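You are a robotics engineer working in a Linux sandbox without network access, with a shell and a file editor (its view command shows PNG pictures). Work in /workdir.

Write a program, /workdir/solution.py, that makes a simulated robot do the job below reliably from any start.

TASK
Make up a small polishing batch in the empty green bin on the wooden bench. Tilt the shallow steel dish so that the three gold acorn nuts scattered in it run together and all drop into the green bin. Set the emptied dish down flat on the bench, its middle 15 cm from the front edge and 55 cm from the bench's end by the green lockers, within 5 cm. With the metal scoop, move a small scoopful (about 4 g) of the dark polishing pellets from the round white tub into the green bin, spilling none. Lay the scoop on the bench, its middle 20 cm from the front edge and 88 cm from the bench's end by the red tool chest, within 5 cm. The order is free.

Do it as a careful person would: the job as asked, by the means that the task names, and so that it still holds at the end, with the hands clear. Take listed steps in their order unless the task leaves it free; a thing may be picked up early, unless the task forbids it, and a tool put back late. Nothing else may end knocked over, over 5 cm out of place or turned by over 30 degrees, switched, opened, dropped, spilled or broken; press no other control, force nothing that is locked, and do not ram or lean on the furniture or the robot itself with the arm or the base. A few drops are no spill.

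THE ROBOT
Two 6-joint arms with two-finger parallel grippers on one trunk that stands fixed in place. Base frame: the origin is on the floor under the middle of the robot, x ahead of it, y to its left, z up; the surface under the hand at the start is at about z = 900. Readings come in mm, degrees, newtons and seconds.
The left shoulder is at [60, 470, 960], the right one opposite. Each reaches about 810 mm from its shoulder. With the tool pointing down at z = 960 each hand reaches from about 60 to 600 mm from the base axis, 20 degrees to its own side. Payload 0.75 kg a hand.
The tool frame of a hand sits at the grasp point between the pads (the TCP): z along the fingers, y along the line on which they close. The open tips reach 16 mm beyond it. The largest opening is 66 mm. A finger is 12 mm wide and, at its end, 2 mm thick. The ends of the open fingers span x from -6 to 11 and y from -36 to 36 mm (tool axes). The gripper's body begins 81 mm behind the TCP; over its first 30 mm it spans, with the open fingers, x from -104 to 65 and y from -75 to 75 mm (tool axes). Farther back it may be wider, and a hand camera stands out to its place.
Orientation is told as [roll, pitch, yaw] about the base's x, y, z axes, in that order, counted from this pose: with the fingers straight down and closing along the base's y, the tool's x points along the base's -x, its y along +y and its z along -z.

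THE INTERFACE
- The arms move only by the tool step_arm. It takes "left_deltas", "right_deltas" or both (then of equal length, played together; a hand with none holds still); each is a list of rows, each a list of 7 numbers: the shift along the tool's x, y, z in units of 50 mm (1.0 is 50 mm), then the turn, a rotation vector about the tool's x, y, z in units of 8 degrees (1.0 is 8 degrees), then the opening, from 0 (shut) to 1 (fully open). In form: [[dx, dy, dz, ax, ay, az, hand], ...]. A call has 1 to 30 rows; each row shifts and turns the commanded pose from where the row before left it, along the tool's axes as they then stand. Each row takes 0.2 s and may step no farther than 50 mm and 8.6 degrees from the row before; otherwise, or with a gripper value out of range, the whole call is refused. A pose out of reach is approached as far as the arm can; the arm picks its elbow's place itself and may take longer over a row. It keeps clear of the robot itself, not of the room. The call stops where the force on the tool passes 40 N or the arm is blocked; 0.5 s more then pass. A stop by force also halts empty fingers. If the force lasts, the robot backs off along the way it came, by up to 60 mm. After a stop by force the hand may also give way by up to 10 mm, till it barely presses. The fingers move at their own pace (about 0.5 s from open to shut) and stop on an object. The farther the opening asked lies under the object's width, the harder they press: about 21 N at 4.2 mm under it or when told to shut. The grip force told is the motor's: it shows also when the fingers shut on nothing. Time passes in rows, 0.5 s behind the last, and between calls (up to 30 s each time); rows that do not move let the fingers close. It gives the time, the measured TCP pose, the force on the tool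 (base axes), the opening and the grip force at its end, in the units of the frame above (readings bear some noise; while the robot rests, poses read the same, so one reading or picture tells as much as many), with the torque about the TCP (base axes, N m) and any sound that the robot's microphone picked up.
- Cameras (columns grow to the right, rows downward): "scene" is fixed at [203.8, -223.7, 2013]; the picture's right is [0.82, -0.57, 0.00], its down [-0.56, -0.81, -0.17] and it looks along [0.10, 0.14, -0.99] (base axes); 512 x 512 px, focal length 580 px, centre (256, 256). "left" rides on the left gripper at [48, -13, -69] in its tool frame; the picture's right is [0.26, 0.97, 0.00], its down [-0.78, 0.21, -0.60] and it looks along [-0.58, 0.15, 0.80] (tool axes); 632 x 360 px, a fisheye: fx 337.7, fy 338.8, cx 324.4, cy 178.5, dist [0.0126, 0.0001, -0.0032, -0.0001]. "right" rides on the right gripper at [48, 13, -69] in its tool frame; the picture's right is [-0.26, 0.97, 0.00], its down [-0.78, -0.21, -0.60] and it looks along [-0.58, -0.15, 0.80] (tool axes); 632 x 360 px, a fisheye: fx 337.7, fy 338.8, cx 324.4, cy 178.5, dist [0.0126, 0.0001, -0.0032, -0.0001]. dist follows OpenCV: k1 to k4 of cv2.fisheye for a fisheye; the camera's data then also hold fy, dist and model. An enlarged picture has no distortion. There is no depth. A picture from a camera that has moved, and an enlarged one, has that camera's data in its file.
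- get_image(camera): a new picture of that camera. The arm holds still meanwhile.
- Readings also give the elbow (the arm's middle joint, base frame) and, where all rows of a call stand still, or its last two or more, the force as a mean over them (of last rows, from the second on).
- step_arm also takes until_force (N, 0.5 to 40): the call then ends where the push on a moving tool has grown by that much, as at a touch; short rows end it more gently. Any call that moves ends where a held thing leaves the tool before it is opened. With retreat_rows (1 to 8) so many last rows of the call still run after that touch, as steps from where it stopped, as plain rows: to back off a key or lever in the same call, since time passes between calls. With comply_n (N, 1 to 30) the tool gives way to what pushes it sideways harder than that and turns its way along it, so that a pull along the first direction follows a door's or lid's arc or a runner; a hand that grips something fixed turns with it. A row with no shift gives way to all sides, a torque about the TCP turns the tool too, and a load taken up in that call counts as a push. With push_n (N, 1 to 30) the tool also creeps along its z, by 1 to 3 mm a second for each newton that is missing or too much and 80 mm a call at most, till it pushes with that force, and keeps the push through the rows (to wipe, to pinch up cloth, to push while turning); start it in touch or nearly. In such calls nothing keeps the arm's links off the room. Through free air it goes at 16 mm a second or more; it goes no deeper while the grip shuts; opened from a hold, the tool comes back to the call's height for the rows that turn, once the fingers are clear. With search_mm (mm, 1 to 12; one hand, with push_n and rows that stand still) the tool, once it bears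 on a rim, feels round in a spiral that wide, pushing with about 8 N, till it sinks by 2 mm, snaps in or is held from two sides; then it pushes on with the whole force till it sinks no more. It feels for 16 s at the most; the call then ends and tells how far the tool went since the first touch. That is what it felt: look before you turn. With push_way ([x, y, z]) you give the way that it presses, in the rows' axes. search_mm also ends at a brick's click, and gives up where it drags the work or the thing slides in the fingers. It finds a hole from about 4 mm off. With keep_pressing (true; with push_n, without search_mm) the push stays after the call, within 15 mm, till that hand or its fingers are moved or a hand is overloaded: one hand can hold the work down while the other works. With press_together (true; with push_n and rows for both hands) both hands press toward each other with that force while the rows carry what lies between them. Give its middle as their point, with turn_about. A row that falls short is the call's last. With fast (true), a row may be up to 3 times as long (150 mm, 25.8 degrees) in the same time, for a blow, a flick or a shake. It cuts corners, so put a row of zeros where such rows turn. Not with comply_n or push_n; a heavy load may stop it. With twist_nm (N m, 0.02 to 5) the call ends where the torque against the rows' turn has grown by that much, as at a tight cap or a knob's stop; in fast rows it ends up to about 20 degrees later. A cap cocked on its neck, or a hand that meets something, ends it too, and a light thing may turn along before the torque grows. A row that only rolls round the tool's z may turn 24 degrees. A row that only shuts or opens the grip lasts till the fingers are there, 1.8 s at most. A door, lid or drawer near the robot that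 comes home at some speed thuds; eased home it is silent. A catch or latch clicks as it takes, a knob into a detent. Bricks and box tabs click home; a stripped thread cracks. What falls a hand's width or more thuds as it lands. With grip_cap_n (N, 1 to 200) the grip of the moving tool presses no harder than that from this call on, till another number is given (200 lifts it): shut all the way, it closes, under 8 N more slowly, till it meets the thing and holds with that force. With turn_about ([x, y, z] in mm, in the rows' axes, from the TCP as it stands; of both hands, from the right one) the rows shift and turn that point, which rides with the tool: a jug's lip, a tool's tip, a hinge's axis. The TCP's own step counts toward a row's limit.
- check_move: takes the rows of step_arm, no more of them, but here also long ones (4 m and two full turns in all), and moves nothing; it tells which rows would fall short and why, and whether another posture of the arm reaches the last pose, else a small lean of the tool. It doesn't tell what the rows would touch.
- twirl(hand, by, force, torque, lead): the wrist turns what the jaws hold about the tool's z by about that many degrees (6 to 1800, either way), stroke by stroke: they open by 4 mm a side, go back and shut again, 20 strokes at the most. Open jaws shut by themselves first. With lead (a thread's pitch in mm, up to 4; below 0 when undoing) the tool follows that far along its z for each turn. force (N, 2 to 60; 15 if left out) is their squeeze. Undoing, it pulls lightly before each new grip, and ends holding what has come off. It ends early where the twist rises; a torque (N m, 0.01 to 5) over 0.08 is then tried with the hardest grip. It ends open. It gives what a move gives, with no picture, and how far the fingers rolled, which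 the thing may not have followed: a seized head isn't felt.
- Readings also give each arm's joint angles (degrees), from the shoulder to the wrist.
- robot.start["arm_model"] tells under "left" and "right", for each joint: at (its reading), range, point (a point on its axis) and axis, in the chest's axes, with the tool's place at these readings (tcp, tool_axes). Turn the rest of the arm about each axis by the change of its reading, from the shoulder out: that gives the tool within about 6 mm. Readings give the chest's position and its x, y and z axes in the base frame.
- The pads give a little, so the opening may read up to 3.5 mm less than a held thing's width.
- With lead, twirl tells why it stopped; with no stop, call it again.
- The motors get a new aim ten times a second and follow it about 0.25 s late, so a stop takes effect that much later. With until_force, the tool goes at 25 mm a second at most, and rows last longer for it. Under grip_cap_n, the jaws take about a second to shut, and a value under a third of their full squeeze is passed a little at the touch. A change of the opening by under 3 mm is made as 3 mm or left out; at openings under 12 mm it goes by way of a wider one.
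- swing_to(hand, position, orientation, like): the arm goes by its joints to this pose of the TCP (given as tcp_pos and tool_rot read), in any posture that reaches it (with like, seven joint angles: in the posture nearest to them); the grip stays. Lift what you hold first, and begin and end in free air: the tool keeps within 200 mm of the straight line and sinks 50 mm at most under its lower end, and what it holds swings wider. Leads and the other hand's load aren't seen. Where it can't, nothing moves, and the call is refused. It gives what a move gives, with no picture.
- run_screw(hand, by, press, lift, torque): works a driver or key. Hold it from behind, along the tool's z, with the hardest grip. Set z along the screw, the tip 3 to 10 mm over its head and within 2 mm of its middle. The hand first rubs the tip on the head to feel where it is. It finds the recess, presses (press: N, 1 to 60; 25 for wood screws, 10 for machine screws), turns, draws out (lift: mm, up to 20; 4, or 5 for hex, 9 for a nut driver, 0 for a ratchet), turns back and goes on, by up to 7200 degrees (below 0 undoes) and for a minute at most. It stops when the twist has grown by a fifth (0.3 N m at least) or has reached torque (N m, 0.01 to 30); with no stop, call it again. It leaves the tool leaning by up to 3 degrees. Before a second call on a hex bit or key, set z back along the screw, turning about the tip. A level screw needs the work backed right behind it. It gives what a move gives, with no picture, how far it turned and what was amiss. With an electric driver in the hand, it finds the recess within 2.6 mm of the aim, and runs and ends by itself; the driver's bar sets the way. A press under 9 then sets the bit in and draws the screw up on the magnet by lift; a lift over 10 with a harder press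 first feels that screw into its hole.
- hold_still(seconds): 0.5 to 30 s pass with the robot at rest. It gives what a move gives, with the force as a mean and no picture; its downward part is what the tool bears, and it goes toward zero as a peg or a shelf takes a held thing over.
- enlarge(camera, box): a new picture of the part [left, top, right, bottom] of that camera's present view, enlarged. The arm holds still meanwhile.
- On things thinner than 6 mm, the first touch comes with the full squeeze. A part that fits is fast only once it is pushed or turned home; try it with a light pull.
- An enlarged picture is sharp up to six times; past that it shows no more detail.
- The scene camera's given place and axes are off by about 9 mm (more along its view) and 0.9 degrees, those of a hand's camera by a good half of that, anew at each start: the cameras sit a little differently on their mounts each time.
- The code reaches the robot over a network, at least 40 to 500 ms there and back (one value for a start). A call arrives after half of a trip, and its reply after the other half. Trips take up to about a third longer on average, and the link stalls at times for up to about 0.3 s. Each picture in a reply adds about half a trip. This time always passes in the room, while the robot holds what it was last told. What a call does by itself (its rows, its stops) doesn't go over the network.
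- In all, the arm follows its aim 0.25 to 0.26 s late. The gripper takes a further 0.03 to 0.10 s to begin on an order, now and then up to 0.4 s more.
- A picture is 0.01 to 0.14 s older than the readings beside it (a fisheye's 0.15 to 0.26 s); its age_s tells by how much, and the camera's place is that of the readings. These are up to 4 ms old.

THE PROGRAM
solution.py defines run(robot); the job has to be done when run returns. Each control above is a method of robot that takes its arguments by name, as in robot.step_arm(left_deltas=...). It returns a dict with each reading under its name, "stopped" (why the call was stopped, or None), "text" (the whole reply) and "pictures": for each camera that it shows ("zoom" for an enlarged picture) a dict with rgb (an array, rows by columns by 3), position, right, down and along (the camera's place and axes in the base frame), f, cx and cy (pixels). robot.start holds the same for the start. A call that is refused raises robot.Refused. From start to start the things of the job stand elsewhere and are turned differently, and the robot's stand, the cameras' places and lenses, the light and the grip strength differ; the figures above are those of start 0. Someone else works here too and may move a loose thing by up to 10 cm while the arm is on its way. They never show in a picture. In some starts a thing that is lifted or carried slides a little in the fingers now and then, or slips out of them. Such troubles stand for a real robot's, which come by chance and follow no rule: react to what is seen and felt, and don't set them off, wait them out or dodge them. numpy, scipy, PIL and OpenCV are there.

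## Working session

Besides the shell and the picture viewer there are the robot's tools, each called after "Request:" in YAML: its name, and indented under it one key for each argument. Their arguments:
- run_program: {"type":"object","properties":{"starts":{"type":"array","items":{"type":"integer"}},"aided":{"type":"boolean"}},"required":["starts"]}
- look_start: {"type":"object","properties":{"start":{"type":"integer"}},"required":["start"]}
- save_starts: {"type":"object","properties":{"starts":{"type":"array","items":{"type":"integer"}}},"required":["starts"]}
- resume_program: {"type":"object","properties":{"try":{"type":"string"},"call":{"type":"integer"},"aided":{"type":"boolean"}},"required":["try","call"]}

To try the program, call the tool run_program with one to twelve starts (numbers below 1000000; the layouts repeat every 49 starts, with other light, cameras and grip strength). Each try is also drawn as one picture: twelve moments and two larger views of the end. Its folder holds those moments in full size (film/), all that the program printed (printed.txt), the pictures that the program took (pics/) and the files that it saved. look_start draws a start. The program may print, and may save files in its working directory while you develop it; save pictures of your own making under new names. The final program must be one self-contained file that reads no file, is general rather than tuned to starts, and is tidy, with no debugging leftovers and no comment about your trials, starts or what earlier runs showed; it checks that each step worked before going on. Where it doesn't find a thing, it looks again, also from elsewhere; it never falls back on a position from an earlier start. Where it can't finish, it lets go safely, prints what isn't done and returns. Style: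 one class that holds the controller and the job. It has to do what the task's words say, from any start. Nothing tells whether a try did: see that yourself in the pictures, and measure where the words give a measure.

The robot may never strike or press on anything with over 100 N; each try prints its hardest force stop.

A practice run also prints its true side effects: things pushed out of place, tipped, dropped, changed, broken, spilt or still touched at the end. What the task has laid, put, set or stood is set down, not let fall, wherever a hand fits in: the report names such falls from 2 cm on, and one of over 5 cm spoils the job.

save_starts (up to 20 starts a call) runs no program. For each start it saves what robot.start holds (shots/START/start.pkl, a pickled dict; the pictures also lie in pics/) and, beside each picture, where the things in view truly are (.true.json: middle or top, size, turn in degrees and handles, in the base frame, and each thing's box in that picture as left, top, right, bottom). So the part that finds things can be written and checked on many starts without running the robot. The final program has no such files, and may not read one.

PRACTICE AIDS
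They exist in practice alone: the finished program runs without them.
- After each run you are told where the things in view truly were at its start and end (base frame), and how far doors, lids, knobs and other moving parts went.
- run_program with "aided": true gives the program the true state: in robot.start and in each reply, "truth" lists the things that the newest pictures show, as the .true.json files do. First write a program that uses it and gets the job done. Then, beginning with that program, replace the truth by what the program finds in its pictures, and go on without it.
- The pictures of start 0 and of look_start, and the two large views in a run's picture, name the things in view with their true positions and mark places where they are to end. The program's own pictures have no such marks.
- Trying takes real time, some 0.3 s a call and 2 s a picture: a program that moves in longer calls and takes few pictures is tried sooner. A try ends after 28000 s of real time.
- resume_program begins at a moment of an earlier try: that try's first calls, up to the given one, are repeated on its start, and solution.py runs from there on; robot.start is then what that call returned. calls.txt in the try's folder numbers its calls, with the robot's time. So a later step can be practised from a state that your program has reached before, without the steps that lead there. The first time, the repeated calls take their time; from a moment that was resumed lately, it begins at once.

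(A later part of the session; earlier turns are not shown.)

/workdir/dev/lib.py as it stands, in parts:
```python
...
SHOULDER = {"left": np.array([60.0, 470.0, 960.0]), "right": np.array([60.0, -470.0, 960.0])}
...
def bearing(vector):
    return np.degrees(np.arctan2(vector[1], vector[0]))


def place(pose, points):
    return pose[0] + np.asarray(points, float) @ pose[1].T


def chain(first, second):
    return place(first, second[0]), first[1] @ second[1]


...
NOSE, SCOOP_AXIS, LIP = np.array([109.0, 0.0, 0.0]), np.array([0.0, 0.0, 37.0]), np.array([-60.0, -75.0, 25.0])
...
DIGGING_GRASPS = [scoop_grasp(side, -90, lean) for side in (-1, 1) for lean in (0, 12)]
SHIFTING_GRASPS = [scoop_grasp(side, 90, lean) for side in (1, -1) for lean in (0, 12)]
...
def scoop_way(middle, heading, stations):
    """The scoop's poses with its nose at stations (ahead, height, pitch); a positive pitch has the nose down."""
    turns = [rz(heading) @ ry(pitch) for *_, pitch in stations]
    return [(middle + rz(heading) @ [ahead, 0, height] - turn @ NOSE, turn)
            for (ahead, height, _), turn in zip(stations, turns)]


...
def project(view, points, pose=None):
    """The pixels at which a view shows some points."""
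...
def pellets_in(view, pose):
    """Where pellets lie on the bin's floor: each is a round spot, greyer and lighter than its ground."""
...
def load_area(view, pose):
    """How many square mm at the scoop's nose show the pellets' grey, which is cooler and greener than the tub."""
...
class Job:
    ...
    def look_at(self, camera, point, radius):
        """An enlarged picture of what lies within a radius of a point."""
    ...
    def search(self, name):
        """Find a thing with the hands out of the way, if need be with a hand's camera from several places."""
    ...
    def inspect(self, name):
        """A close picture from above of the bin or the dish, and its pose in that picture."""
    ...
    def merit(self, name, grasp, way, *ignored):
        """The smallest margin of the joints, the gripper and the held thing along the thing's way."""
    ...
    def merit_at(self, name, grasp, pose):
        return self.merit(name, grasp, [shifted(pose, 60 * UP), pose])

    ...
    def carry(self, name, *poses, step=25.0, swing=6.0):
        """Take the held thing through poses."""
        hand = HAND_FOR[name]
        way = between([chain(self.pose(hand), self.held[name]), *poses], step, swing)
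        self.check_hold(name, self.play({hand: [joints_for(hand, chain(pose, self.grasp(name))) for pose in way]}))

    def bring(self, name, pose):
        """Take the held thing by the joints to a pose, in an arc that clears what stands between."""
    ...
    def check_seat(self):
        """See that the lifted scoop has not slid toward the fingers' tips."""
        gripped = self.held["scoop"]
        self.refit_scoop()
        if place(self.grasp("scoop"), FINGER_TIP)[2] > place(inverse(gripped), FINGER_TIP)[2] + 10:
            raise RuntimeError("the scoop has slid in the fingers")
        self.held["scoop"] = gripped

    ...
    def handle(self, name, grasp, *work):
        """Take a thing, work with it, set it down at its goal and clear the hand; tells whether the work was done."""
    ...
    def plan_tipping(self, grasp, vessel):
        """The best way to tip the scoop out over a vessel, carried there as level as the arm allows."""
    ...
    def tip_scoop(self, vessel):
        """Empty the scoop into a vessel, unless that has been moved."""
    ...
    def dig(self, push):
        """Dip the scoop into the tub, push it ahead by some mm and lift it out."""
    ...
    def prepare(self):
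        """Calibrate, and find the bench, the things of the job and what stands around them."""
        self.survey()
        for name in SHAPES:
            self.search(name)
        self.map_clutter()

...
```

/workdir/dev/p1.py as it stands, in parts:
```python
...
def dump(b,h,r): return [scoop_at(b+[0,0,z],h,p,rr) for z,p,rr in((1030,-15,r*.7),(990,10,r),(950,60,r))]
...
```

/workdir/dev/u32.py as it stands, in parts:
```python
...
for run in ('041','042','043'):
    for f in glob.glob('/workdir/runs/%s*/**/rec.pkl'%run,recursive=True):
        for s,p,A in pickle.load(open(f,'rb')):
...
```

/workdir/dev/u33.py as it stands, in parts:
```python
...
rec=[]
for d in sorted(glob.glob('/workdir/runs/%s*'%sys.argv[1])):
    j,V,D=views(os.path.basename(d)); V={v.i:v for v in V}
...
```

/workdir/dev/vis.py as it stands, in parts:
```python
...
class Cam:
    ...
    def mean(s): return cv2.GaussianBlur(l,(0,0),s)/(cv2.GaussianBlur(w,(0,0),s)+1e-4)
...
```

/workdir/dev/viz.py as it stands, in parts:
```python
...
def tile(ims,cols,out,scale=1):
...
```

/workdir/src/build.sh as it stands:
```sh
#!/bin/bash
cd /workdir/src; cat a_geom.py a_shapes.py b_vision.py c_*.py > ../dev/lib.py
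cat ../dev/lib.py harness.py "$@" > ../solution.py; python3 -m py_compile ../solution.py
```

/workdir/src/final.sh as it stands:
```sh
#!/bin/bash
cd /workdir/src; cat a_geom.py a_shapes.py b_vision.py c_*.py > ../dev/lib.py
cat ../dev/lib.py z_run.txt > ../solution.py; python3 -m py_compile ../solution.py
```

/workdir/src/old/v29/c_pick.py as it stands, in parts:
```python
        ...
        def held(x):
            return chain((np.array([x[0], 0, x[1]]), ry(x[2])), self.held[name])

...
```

View /workdir/dev/m.png

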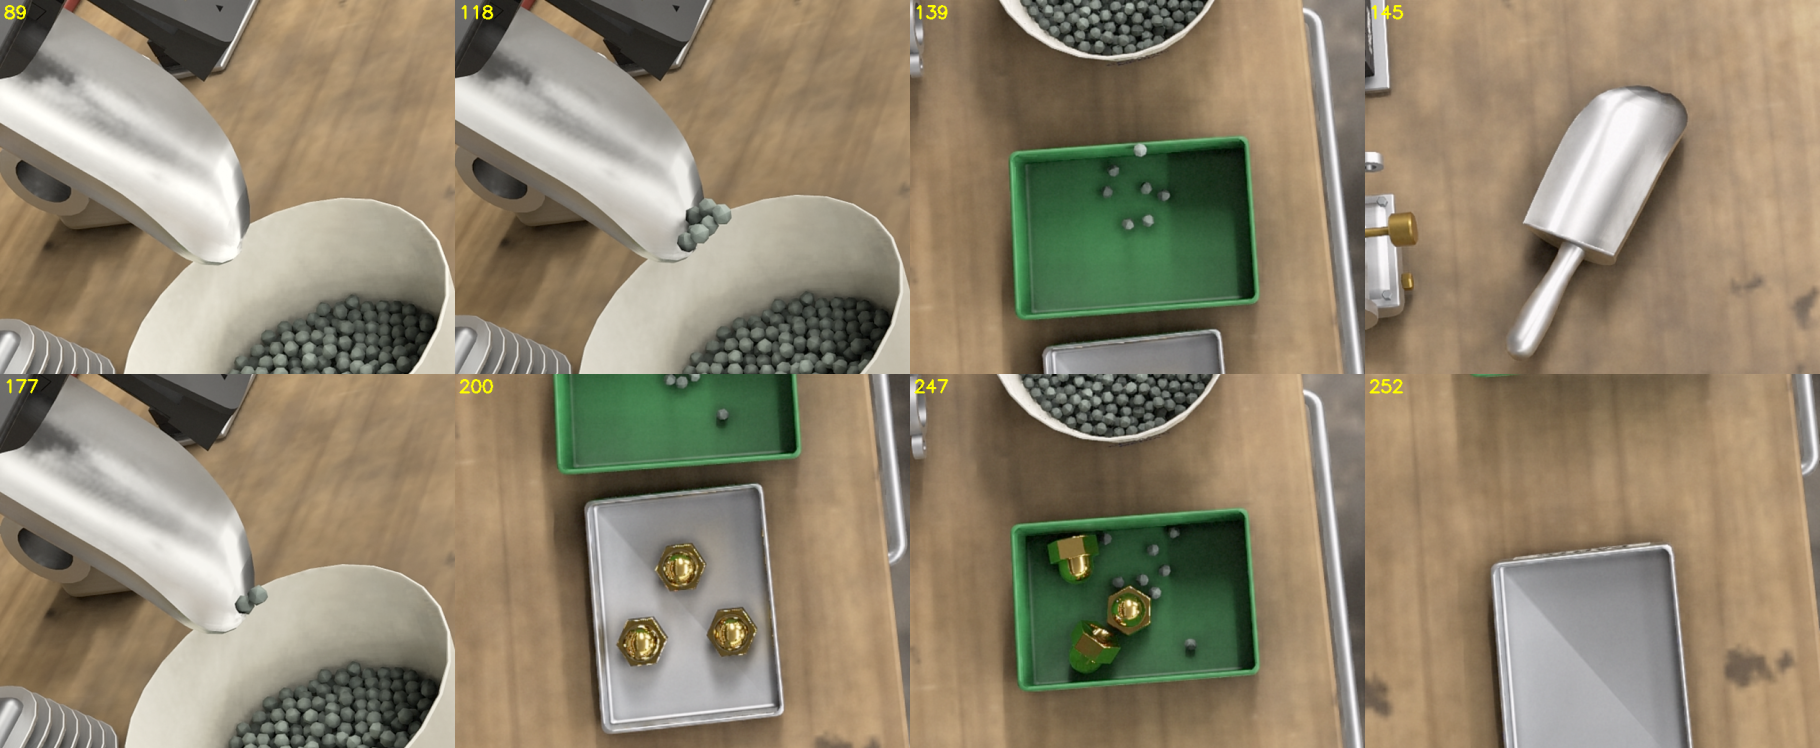

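```bash
cd /workdir/src; cat > x22.py <<'E'
def experiment(j):
    j.prepare(); j.robot.calls.clear(); rec=[]; n=[0]
    def area(shown):
        j.carry('scoop',shown,step=30,swing=6)
        pose=chain(j.pose('right'),j.held['scoop']); v=j.look_at('left',place(pose,NOSE),55)
        u=project(v,place(pose,[104,0,14])).astype(int); x,y=np.clip(u-110,0,632-220)
        j.robot.calls.clear()
        return round(load_area(v,pose)),v.rgb[y:y+220,x:x+220].copy()
    def work():
        j.check_seat(); tub=j.things['tub'][0]; g=j.grasp('scoop')
        shown,=scoop_way(tub,185,[(5,128,55)]); j.bring('scoop',shown); load=0
        w=j.plan_tipping(g,'bin'); h=bearing(w[0][1][:,0]); p=np.degrees(np.arcsin(-w[0][1][2,0]))
        toward=SHOULDER['right']-tub; toward[2]=0; toward*=30/np.linalg.norm(toward)
        flat=lambda h,q:scoop_way(tub+toward,h,[(0,100,50),(0,72,q)])
        H,Q=max(product(range(130,240,15),range(15,45,5)),key=lambda a:min(j.merit('scoop',g,[shown]+flat(*a),'tub'),6)-0.3*a[1]-0.01*abs(a[0]-185))
        if not n[0]: print('flat',H,Q,'p',round(p))
        def settle():
            f=flat(H,Q); j.carry('scoop',*f,step=15,swing=4); j.robot.hold_still(seconds=1); j.carry('scoop',f[0],step=15,swing=4); A.append(area(shown))
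        def trip():
            j.carry('scoop',w[0],step=30,swing=6); A.append(area(shown))
        for d in range(4):
            j.dig(min(max(2*(9-load),0)+4,18)); j.carry('scoop',shown,step=15,swing=4)
            A=[area(shown)]; load=A[0][0]/35
            if load>=6.5:
                n[0]+=1; settle(); trip()
                load=A[-1][0]/35
                rec.append((Q,round(p),A))
            if load>10 or load<0.5: j.tip_scoop('tub'); load=0
        j.tip_scoop('tub')
    for k in range(6):
        scoop=j.search('scoop'); j.search('tub')
        grasp=max(DIGGING_GRASPS,key=lambda g:min(j.merit_at('scoop',g,scoop),12))
        if j.merit_at('scoop',grasp,scoop)<-50:
            j.handle('scoop',max(SHIFTING_GRASPS,key=lambda g:j.merit_at('scoop',g,scoop))); continue
        j.handle('scoop',grasp,work)
        pickle.dump(rec,open('rec.pkl','wb'))
    j.robot.calls.clear()
    print('pel',len(pellets_in(*j.inspect('bin'))),len(rec))
E
./build.sh x22.py
```

```text
(no output)
```

Request:
run_program:
  starts: [198,200,201,202,205,206]
  aided: true

```text
start 198: the program ran to its end; ended at 1120 s after 601 calls; force stops 0; side effects: none; picture: runs/047_start198/film.png
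truly, at the start (base frame, mm): parts dish middle [470.0, 250.0, 912.0], turned 0.0 degrees; finished bin middle [418.0, 83.0, 930.0], turned -77.0 degrees; tarnished acorn nut middle [440.0, 270.0, 919.0], turned 0.0 degrees; tarnished acorn nut middle [470.0, 225.0, 919.0], turned 0.0 degrees; tarnished acorn nut middle [500.0, 270.0, 919.0], turned 0.0 degrees; main bench top top [730.0, -150.0, 900.0], turned -90.0 degrees; flour scoop middle [511.0, -379.0, 921.0], turned -41.0 degrees; tub of tumbling media middle [456.0, -106.0, 940.0], turned 85.0 degrees; idle screw middle [649.0, -300.0, 970.0], turned to 0.0 degrees (shut 0.0, open 180.0); bearing drawer middle [490.0, -394.0, 767.0], slid to 0.0 (shut 0.0, open 304.0); used spark plug middle [690.0, 470.0, 944.0], turned 0.0 degrees; new spark plug middle [690.0, 510.0, 944.0], turned 0.0 degrees; relay drawer middle [490.0, 583.0, 767.0], slid to 0.0 (shut 0.0, open 304.0); sooty spark plug middle [690.0, 430.0, 944.0], turned 0.0 degrees
truly, at the end (base frame, mm): parts dish middle [470.0, 250.0, 912.0], turned 0.0 degrees; finished bin middle [418.0, 83.0, 930.0], turned -77.0 degrees; tarnished acorn nut middle [440.0, 270.0, 919.0], turned 0.0 degrees; tarnished acorn nut middle [470.0, 225.0, 919.0], turned 0.0 degrees; tarnished acorn nut middle [500.0, 270.0, 919.0], turned 0.0 degrees; main bench top top [730.0, -150.0, 900.0], turned -90.0 degrees; flour scoop middle [527.0, -319.0, 921.0], turned -136.0 degrees; tub of tumbling media middle [456.0, -106.0, 940.0], turned 85.0 degrees
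truly, parts that move: idle screw turns from 0 (shut) to 180 (open) degrees: 0 at the start, 0 to 0 on the way, 0 at the end; bearing drawer slides from 0 (shut) to 304 (open) mm: 0 at the start, 0 to 0 on the way, 0 at the end; relay drawer slides from 0 (shut) to 304 (open) mm: 0 at the start, 0 to 0 on the way, 0 at the end; choke knob slides from 0 (shut) to 15 (open) mm: -0 at the start, -0 to -0 on the way, -0 at the end; fuse drawer slides from 0 (shut) to 304 (open) mm: 0 at the start, 0 to 0 on the way, 0 at the end; voltage dial turns from 0 (shut) to 180 (open) degrees: 0 at the start, 0 to 0 on the way, 0 at the end; supply switch turns from 0 (shut) to 50 (open) degrees: -0 at the start, -0 to -0 on the way, -0 at the end
flat 190 30 p 70
Interrupted: the scoop has been moved
pel 1 17

start 200: the program ran to its end; ended at 1507 s after 725 calls; force stops 0; side effects: none; picture: runs/047_start200/film.png
truly, at the start (base frame, mm): parts dish middle [370.0, 200.0, 912.0], turned 0.0 degrees; finished bin middle [389.0, 54.0, 930.0], turned -91.0 degrees; tarnished acorn nut middle [340.0, 220.0, 919.0], turned 0.0 degrees; tarnished acorn nut middle [370.0, 175.0, 919.0], turned 0.0 degrees; tarnished acorn nut middle [400.0, 220.0, 919.0], turned 0.0 degrees; main bench top top [630.0, -200.0, 900.0], turned -90.0 degrees; flour scoop middle [333.0, -329.0, 921.0], turned -16.0 degrees; tub of tumbling media middle [339.0, -138.0, 940.0], turned 10.0 degrees; idle screw middle [549.0, -350.0, 970.0], turned to 0.0 degrees (shut 0.0, open 180.0); carburettor top middle [600.0, -350.0, 1025.0], turned -90.0 degrees; new spark plug middle [590.0, 460.0, 944.0], turned 0.0 degrees; used spark plug middle [590.0, 420.0, 944.0], turned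 0.0 degrees; horn fuse middle [600.0, -514.0, 937.0], turned -90.0 degrees; sooty spark plug middle [590.0, 380.0, 944.0], turned 0.0 degrees; choke knob middle [628.0, -388.0, 998.0], slid to -0.0 (shut 0.0, open 15.0); lamp fuse middle [600.0, -560.0, 937.0], turned -90.0 degrees
truly, at the end (base frame, mm): parts dish middle [370.0, 200.0, 912.0], turned 0.0 degrees; finished bin middle [389.0, 54.0, 930.0], turned -91.0 degrees; tarnished acorn nut middle [340.0, 220.0, 919.0], turned 0.0 degrees; tarnished acorn nut middle [370.0, 175.0, 919.0], turned 0.0 degrees; tarnished acorn nut middle [400.0, 220.0, 919.0], turned 0.0 degrees; main bench top top [630.0, -200.0, 900.0], turned -90.0 degrees; flour scoop middle [447.0, -365.0, 921.0], turned 46.0 degrees; tub of tumbling media middle [339.0, -138.0, 940.0], turned 10.0 degrees
truly, parts that move: idle screw turns from 0 (shut) to 180 (open) degrees: 0 at the start, 0 to 0 on the way, 0 at the end; choke knob slides from 0 (shut) to 15 (open) mm: -0 at the start, -0 to -0 on the way, -0 at the end; remote button slides from 0 (shut) to 5 (open) mm: -0 at the start, -0 to -0 on the way, -0 at the end; bearing drawer slides from 0 (shut) to 304 (open) mm: 0 at the start, 0 to 0 on the way, 0 at the end; fuse drawer slides from 0 (shut) to 304 (open) mm: 0 at the start, 0 to 0 on the way, 0 at the end; voltage dial turns from 0 (shut) to 180 (open) degrees: 0 at the start, 0 to 0 on the way, 0 at the end; supply switch turns from 0 (shut) to 50 (open) degrees: -0 at the start, -0 to -0 on the way, -0 at the end; relay drawer slides from 0 (shut) to 304 (open) mm: 0 at the start, 0 to 0 on the way, 0 at the end
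flat 160 15 p 65
pel 1 19

start 201: the program ran to its end; ended at 1329 s after 684 calls; force stops 0; side effects: none; picture: runs/047_start201/film.png
truly, at the start (base frame, mm): parts dish middle [420.0, 250.0, 912.0], turned 0.0 degrees; finished bin middle [402.0, 68.0, 930.0], turned 93.0 degrees; tarnished acorn nut middle [390.0, 270.0, 919.0], turned 0.0 degrees; tarnished acorn nut middle [420.0, 225.0, 919.0], turned 0.0 degrees; tarnished acorn nut middle [450.0, 270.0, 919.0], turned 0.0 degrees; main bench top top [680.0, -150.0, 900.0], turned -90.0 degrees; flour scoop middle [419.0, -359.0, 921.0], turned -96.0 degrees; tub of tumbling media middle [400.0, -109.0, 940.0], turned 89.0 degrees; idle screw middle [599.0, -300.0, 970.0], turned to 0.0 degrees (shut 0.0, open 180.0); used spark plug middle [640.0, 470.0, 944.0], turned 0.0 degrees; sooty spark plug middle [640.0, 430.0, 944.0], turned 0.0 degrees; new spark plug middle [640.0, 510.0, 944.0], turned 0.0 degrees; horn fuse middle [650.0, -464.0, 937.0], turned -90.0 degrees; carburettor top middle [650.0, -300.0, 1025.0], turned -90.0 degrees; lamp fuse middle [650.0, -510.0, 937.0], turned -90.0 degrees; fan fuse middle [650.0, -556.0, 937.0], turned -90.0 degrees
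truly, at the end (base frame, mm): parts dish middle [420.0, 250.0, 912.0], turned 0.0 degrees; finished bin middle [402.0, 68.0, 930.0], turned 93.0 degrees; tarnished acorn nut middle [390.0, 270.0, 919.0], turned 0.0 degrees; tarnished acorn nut middle [420.0, 225.0, 919.0], turned 0.0 degrees; tarnished acorn nut middle [450.0, 270.0, 919.0], turned 0.0 degrees; main bench top top [680.0, -150.0, 900.0], turned -90.0 degrees; flour scoop middle [481.0, -319.0, 921.0], turned -30.0 degrees; tub of tumbling media middle [400.0, -109.0, 940.0], turned 89.0 degrees
truly, parts that move: idle screw turns from 0 (shut) to 180 (open) degrees: 0 at the start, 0 to 0 on the way, 0 at the end; choke knob slides from 0 (shut) to 15 (open) mm: -0 at the start, -0 to -0 on the way, -0 at the end; bearing drawer slides from 0 (shut) to 304 (open) mm: 0 at the start, 0 to 0 on the way, 0 at the end; fuse drawer slides from 0 (shut) to 304 (open) mm: 0 at the start, 0 to 0 on the way, 0 at the end; voltage dial turns from 0 (shut) to 180 (open) degrees: 0 at the start, 0 to 0 on the way, 0 at the end; supply switch turns from 0 (shut) to 50 (open) degrees: -0 at the start, -0 to -0 on the way, -0 at the end
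flat 175 15 p 65
pel 0 20

start 202: the program ran to its end; ended at 1304 s after 682 calls; force stops 0; side effects: none; picture: runs/047_start202/film.png
truly, at the start (base frame, mm): parts dish middle [470.0, 250.0, 912.0], turned 0.0 degrees; finished bin middle [470.0, 80.0, 930.0], turned 90.0 degrees; tarnished acorn nut middle [440.0, 270.0, 919.0], turned 0.0 degrees; tarnished acorn nut middle [470.0, 225.0, 919.0], turned 0.0 degrees; tarnished acorn nut middle [500.0, 270.0, 919.0], turned 0.0 degrees; main bench top top [730.0, -150.0, 900.0], turned -90.0 degrees; flour scoop middle [532.0, -316.0, 921.0], turned 179.0 degrees; tub of tumbling media middle [479.0, -96.0, 940.0], turned -79.0 degrees; idle screw middle [649.0, -300.0, 970.0], turned to 0.0 degrees (shut 0.0, open 180.0); bearing drawer middle [490.0, -394.0, 767.0], slid to 0.0 (shut 0.0, open 304.0); used spark plug middle [690.0, 470.0, 944.0], turned 0.0 degrees; sooty spark plug middle [690.0, 430.0, 944.0], turned 0.0 degrees; new spark plug middle [690.0, 510.0, 944.0], turned 0.0 degrees; relay drawer middle [490.0, 583.0, 767.0], slid to 0.0 (shut 0.0, open 304.0)
truly, at the end (base frame, mm): parts dish middle [470.0, 250.0, 912.0], turned 0.0 degrees; finished bin middle [470.0, 80.0, 930.0], turned 90.0 degrees; tarnished acorn nut middle [440.0, 270.0, 919.0], turned 0.0 degrees; tarnished acorn nut middle [470.0, 225.0, 919.0], turned 0.0 degrees; tarnished acorn nut middle [500.0, 270.0, 919.0], turned 0.0 degrees; main bench top top [730.0, -150.0, 900.0], turned -90.0 degrees; flour scoop middle [527.0, -316.0, 921.0], turned -135.0 degrees; tub of tumbling media middle [479.0, -96.0, 940.0], turned -79.0 degrees
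truly, parts that move: idle screw turns from 0 (shut) to 180 (open) degrees: 0 at the start, 0 to 0 on the way, 0 at the end; bearing drawer slides from 0 (shut) to 304 (open) mm: 0 at the start, 0 to 0 on the way, 0 at the end; relay drawer slides from 0 (shut) to 304 (open) mm: 0 at the start, 0 to 0 on the way, 0 at the end; choke knob slides from 0 (shut) to 15 (open) mm: -0 at the start, -0 to -0 on the way, -0 at the end; fuse drawer slides from 0 (shut) to 304 (open) mm: 0 at the start, 0 to 0 on the way, 0 at the end; voltage dial turns from 0 (shut) to 180 (open) degrees: 0 at the start, 0 to 0 on the way, 0 at the end; supply switch turns from 0 (shut) to 50 (open) degrees: -0 at the start, -0 to -0 on the way, -0 at the end
flat 190 35 p 75
pel 1 21

start 205: the program ran to its end; ended at 1177 s after 639 calls; force stops 0; side effects: spilled 1 ml, and the words allow no drop; picture: runs/047_start205/film.png
truly, at the start (base frame, mm): parts dish middle [470.0, 200.0, 912.0], turned 0.0 degrees; finished bin middle [430.0, 33.0, 930.0], turned -82.0 degrees; tarnished acorn nut middle [440.0, 220.0, 919.0], turned 0.0 degrees; tarnished acorn nut middle [470.0, 175.0, 919.0], turned 0.0 degrees; tarnished acorn nut middle [500.0, 220.0, 919.0], turned 0.0 degrees; main bench top top [730.0, -200.0, 900.0], turned -90.0 degrees; flour scoop middle [521.0, -349.0, 921.0], turned -32.0 degrees; tub of tumbling media middle [448.0, -153.0, 940.0], turned 95.0 degrees; idle screw middle [649.0, -350.0, 970.0], turned to 0.0 degrees (shut 0.0, open 180.0); bearing drawer middle [490.0, -444.0, 767.0], slid to 0.0 (shut 0.0, open 304.0); relay drawer middle [490.0, 533.0, 767.0], slid to 0.0 (shut 0.0, open 304.0); carburettor top middle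 [700.0, -350.0, 1025.0], turned -90.0 degrees; new spark plug middle [690.0, 460.0, 944.0], turned 0.0 degrees; used spark plug middle [690.0, 420.0, 944.0], turned 0.0 degrees
truly, at the end (base frame, mm): parts dish middle [470.0, 200.0, 912.0], turned 0.0 degrees; finished bin middle [430.0, 33.0, 930.0], turned -82.0 degrees; tarnished acorn nut middle [440.0, 220.0, 919.0], turned 0.0 degrees; tarnished acorn nut middle [470.0, 175.0, 919.0], turned 0.0 degrees; tarnished acorn nut middle [500.0, 220.0, 919.0], turned 0.0 degrees; main bench top top [730.0, -200.0, 900.0], turned -90.0 degrees; flour scoop middle [531.0, -372.0, 921.0], turned -136.0 degrees; tub of tumbling media middle [448.0, -153.0, 940.0], turned 95.0 degrees
truly, parts that move: idle screw turns from 0 (shut) to 180 (open) degrees: 0 at the start, 0 to 0 on the way, 0 at the end; bearing drawer slides from 0 (shut) to 304 (open) mm: 0 at the start, 0 to 0 on the way, 0 at the end; relay drawer slides from 0 (shut) to 304 (open) mm: 0 at the start, 0 to 0 on the way, 0 at the end; choke knob slides from 0 (shut) to 15 (open) mm: -0 at the start, -0 to -0 on the way, -0 at the end; fuse drawer slides from 0 (shut) to 304 (open) mm: 0 at the start, 0 to 0 on the way, 0 at the end; voltage dial turns from 0 (shut) to 180 (open) degrees: 0 at the start, 0 to 0 on the way, 0 at the end; supply switch turns from 0 (shut) to 50 (open) degrees: -0 at the start, -0 to -0 on the way, -0 at the end
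Interrupted: the scoop has slid in the fingers
flat 145 15 p 60
pel 0 18

start 206: the program ran to its end; ended at 1281 s after 691 calls; force stops 0; side effects: none; picture: runs/047_start206/film.png
truly, at the start (base frame, mm): parts dish middle [420.0, 250.0, 912.0], turned 0.0 degrees; finished bin middle [426.0, 103.0, 930.0], turned -90.0 degrees; tarnished acorn nut middle [390.0, 270.0, 919.0], turned 0.0 degrees; tarnished acorn nut middle [420.0, 225.0, 919.0], turned 0.0 degrees; tarnished acorn nut middle [450.0, 270.0, 919.0], turned 0.0 degrees; main bench top top [680.0, -150.0, 900.0], turned -90.0 degrees; flour scoop middle [380.0, -378.0, 921.0], turned -41.0 degrees; tub of tumbling media middle [400.0, -97.0, 940.0], turned 92.0 degrees; idle screw middle [599.0, -300.0, 970.0], turned to 0.0 degrees (shut 0.0, open 180.0); used spark plug middle [640.0, 470.0, 944.0], turned 0.0 degrees; sooty spark plug middle [640.0, 430.0, 944.0], turned 0.0 degrees; new spark plug middle [640.0, 510.0, 944.0], turned 0.0 degrees; horn fuse middle [650.0, -464.0, 937.0], turned -90.0 degrees; carburettor top middle [650.0, -300.0, 1025.0], turned -90.0 degrees; lamp fuse middle [650.0, -510.0, 937.0], turned -90.0 degrees; fan fuse middle [650.0, -556.0, 937.0], turned -90.0 degrees
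truly, at the end (base frame, mm): parts dish middle [420.0, 250.0, 912.0], turned 0.0 degrees; finished bin middle [426.0, 103.0, 930.0], turned -90.0 degrees; tarnished acorn nut middle [390.0, 270.0, 919.0], turned 0.0 degrees; tarnished acorn nut middle [420.0, 225.0, 919.0], turned 0.0 degrees; tarnished acorn nut middle [450.0, 270.0, 919.0], turned 0.0 degrees; main bench top top [680.0, -150.0, 900.0], turned -90.0 degrees; flour scoop middle [480.0, -315.0, 921.0], turned 59.0 degrees; tub of tumbling media middle [400.0, -97.0, 940.0], turned 92.0 degrees
truly, parts that move: idle screw turns from 0 (shut) to 180 (open) degrees: 0 at the start, 0 to 0 on the way, 0 at the end; choke knob slides from 0 (shut) to 15 (open) mm: -0 at the start, -0 to -0 on the way, -0 at the end; bearing drawer slides from 0 (shut) to 304 (open) mm: 0 at the start, 0 to 0 on the way, 0 at the end; fuse drawer slides from 0 (shut) to 304 (open) mm: 0 at the start, 0 to 0 on the way, 0 at the end; relay drawer slides from 0 (shut) to 304 (open) mm: 0 at the start, 0 to 0 on the way, 0 at the end; voltage dial turns from 0 (shut) to 180 (open) degrees: 0 at the start, 0 to 0 on the way, 0 at the end; supply switch turns from 0 (shut) to 50 (open) degrees: -0 at the start, -0 to -0 on the way, -0 at the end
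flat 220 25 p 75
pel 3 21
```

```bash
cd /workdir/src; ./final.sh; cd ../dev; cat > u36.py <<'E'
from replay import *
import glob,sys,os
ims=[]; R=[]
for d in sorted(glob.glob('/workdir/runs/%s*'%sys.argv[1])):
    rec=pickle.load(open(glob.glob(d+'/**/rec.pkl',recursive=True)[0],'rb')); s=[]
    for i,(k,p,A) in enumerate(rec):
        a=[x[0] for x in A]; dl=np.diff(a); s.append('%d'%a[0]+''.join('%+d'%x for x in dl)); R.append(dl)
        if i in (0,3,6,9):
            im=np.hstack([x[1] for x in A[:2]]); cv2.putText(im,'%s q%d %s'%(d[-3:],k,a),(3,18),0,.6,(255,0,0),2); ims.append(im)
    print(d[-3:],'q',k,'p',p,*s)
R=np.array(R); print(len(R),(R<-22).sum(0),R.mean(0))
if os.path.exists('m.png'): os.remove('m.png')
tile(ims,4,'m.png',.9)
E
python3 u36.py 047
```

```text
198 q 30 p 70 301+30-4 335-1+13 275+15+1 310+5+0 333+16-1 253+12+13 303+22+4 338-6+3 334+0+6 237+6-6 259+39-30 256+12+5 316+58-17 346-1-19 422-6-30 392+8-43 244+27-10
200 q 15 p 65 276+13+5 443+68-2 327+16+5 444-33+1 233-7+6 307+5+6 334+61+7 335+34-1 322+54-12 332+10-3 360+37+13 228+12+1 372+35-2 274-5+1 390+14+6 234-17+0 258-8-40 372-4+13 278+8-50
201 q 15 p 65 275+0+1 244+43-2 241+22-3 332+50+0 361-51-12 301+3-4 297+11-8 305+11+3 332-9+6 341-5+19 232+29+7 295+39+11 383-7+10 245-37+4 290-45+7 274+22+2 280-4-8 309+25-2 370+19+13 294+5+9
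202 q 15 p 75 265+5+1 297+19+7 342-12+12 378+25-14 234+12+5 288+3+0 334+9-19 300-14-6 330+0+6 338+11-9 342+1+2 259-3-1 283+10+3 320+4-4 370-2+4 326-10+9 342-20+14 338-10+13 344-20-12 274+10-4 281+7-4
205 q 15 p 65 277-43-8 355+49-6 274-31+1 324+16-23 321-17+8 306+6+1 347+14-1 339-17+1 377+34+7 346-48+3 380-6+26 328-41-55 364+38+2 269-6-74 384-40-3 377+16-3 287+40-5 319+10+8
206 q 25 p 75 325-7-36 298-3-28 326+8+31 321+24-21 348-15-2 324-9+13 328-10+8 305+17+10 369+35+2 305+0+12 332-26+19 286-6+0 314-8+9 273+9+8 339+2-11 303+20-11 386+19-57 358+4-45 335-14+12 318+38-34 330+2+6
116 [10 13] [ 6.3 -2.9]
```

View /workdir/dev/m.png

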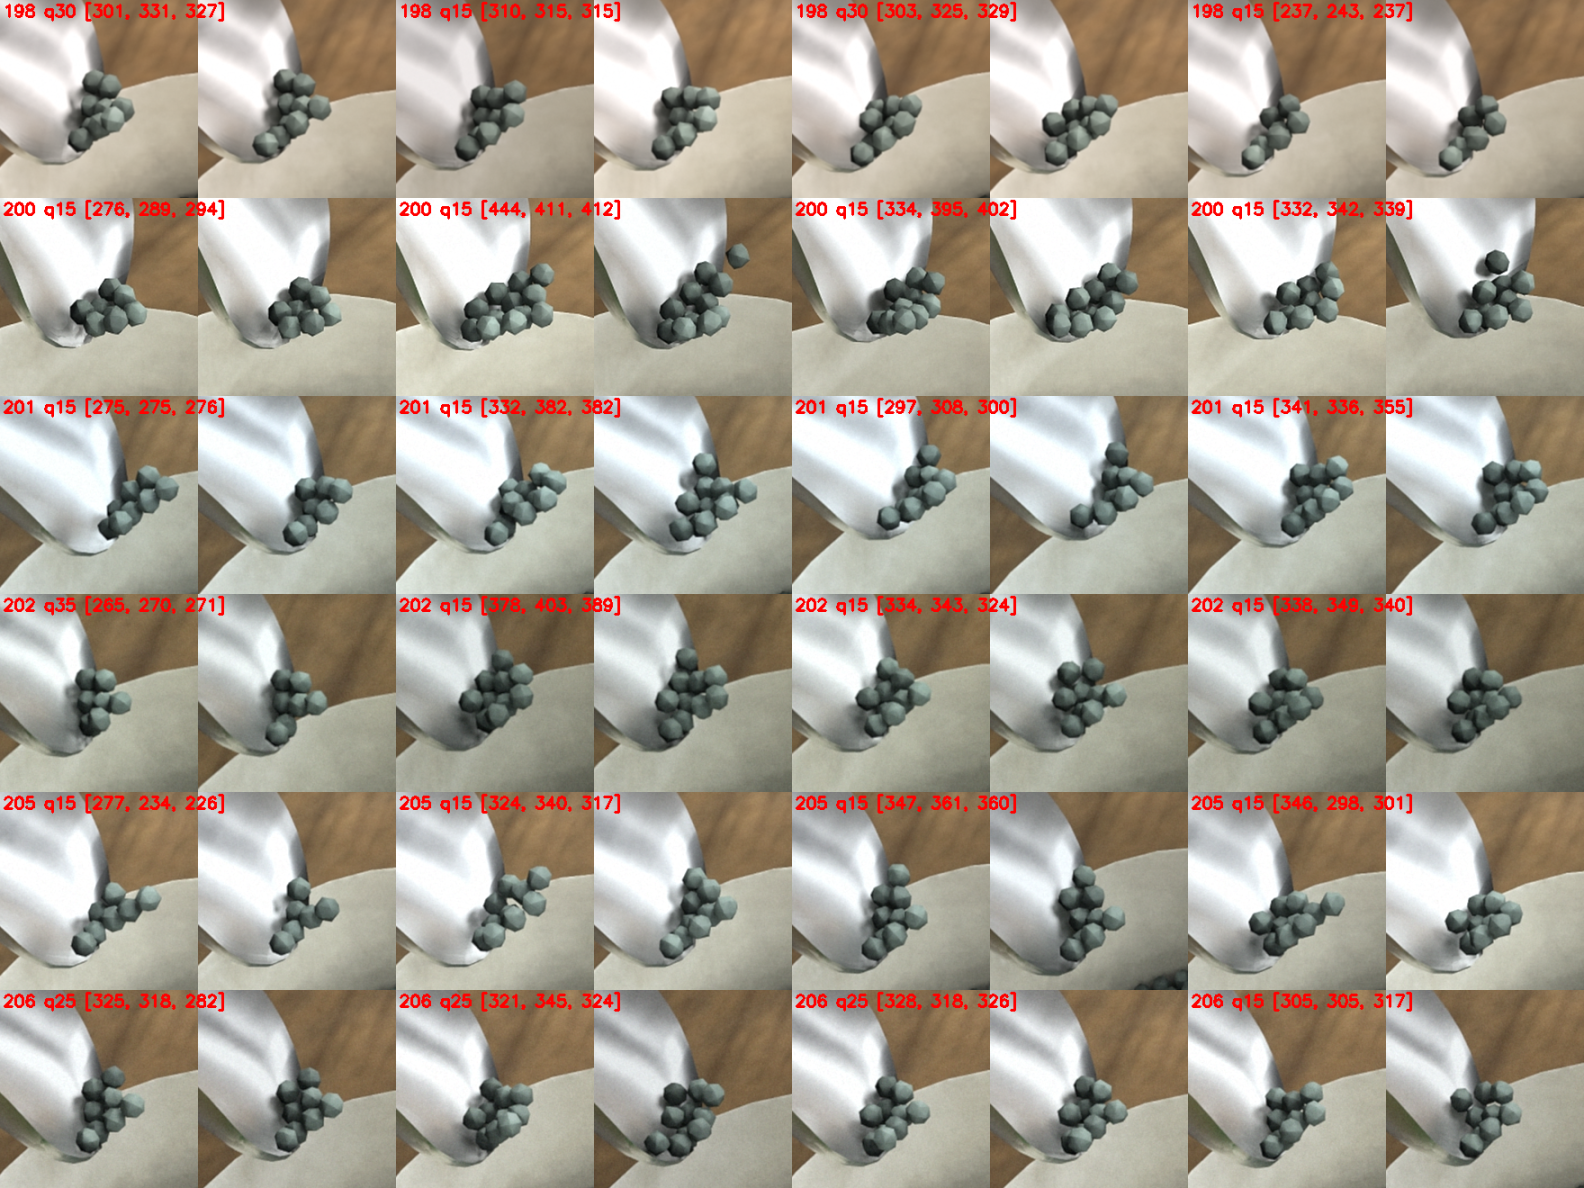

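```bash
cd /workdir; md5sum solution.py src/old/final_046.py; wc -l solution.py; ls; ls dev | head -50
```

```text
e0c1d796a1081a06ca747d941a6f9a85  solution.py
e0c1d796a1081a06ca747d941a6f9a85  src/old/final_046.py
1176 solution.py
__pycache__
dev
pics
runs
shots
solution.py
src
start0
acc_r.pkl
acc_s.pkl
base.py
cal.pkl
cams.pkl
clut.pkl
cnt.pkl
cnt2.pkl
cnt2.py
cnt_data.py
dig.py
dv.py
e1.py
e2.py
e3.py
e4.py
e5.py
e6.py
e7.py
e8.py
e9.py
ev.py
ev2.py
f1.py
f2.py
far.pkl
fit_data.py
fronts.pkl
fs.npy
hands.png
hov.pkl
j1.py
k1.py
k10.py
k11.py
k2.py
k3.py
k4.py
k5.py
k6.py
k7.py
k8.py
k9.py
lag.py
lay.py
lib.py
load.pkl
m.png
m2.png
m3.png
```

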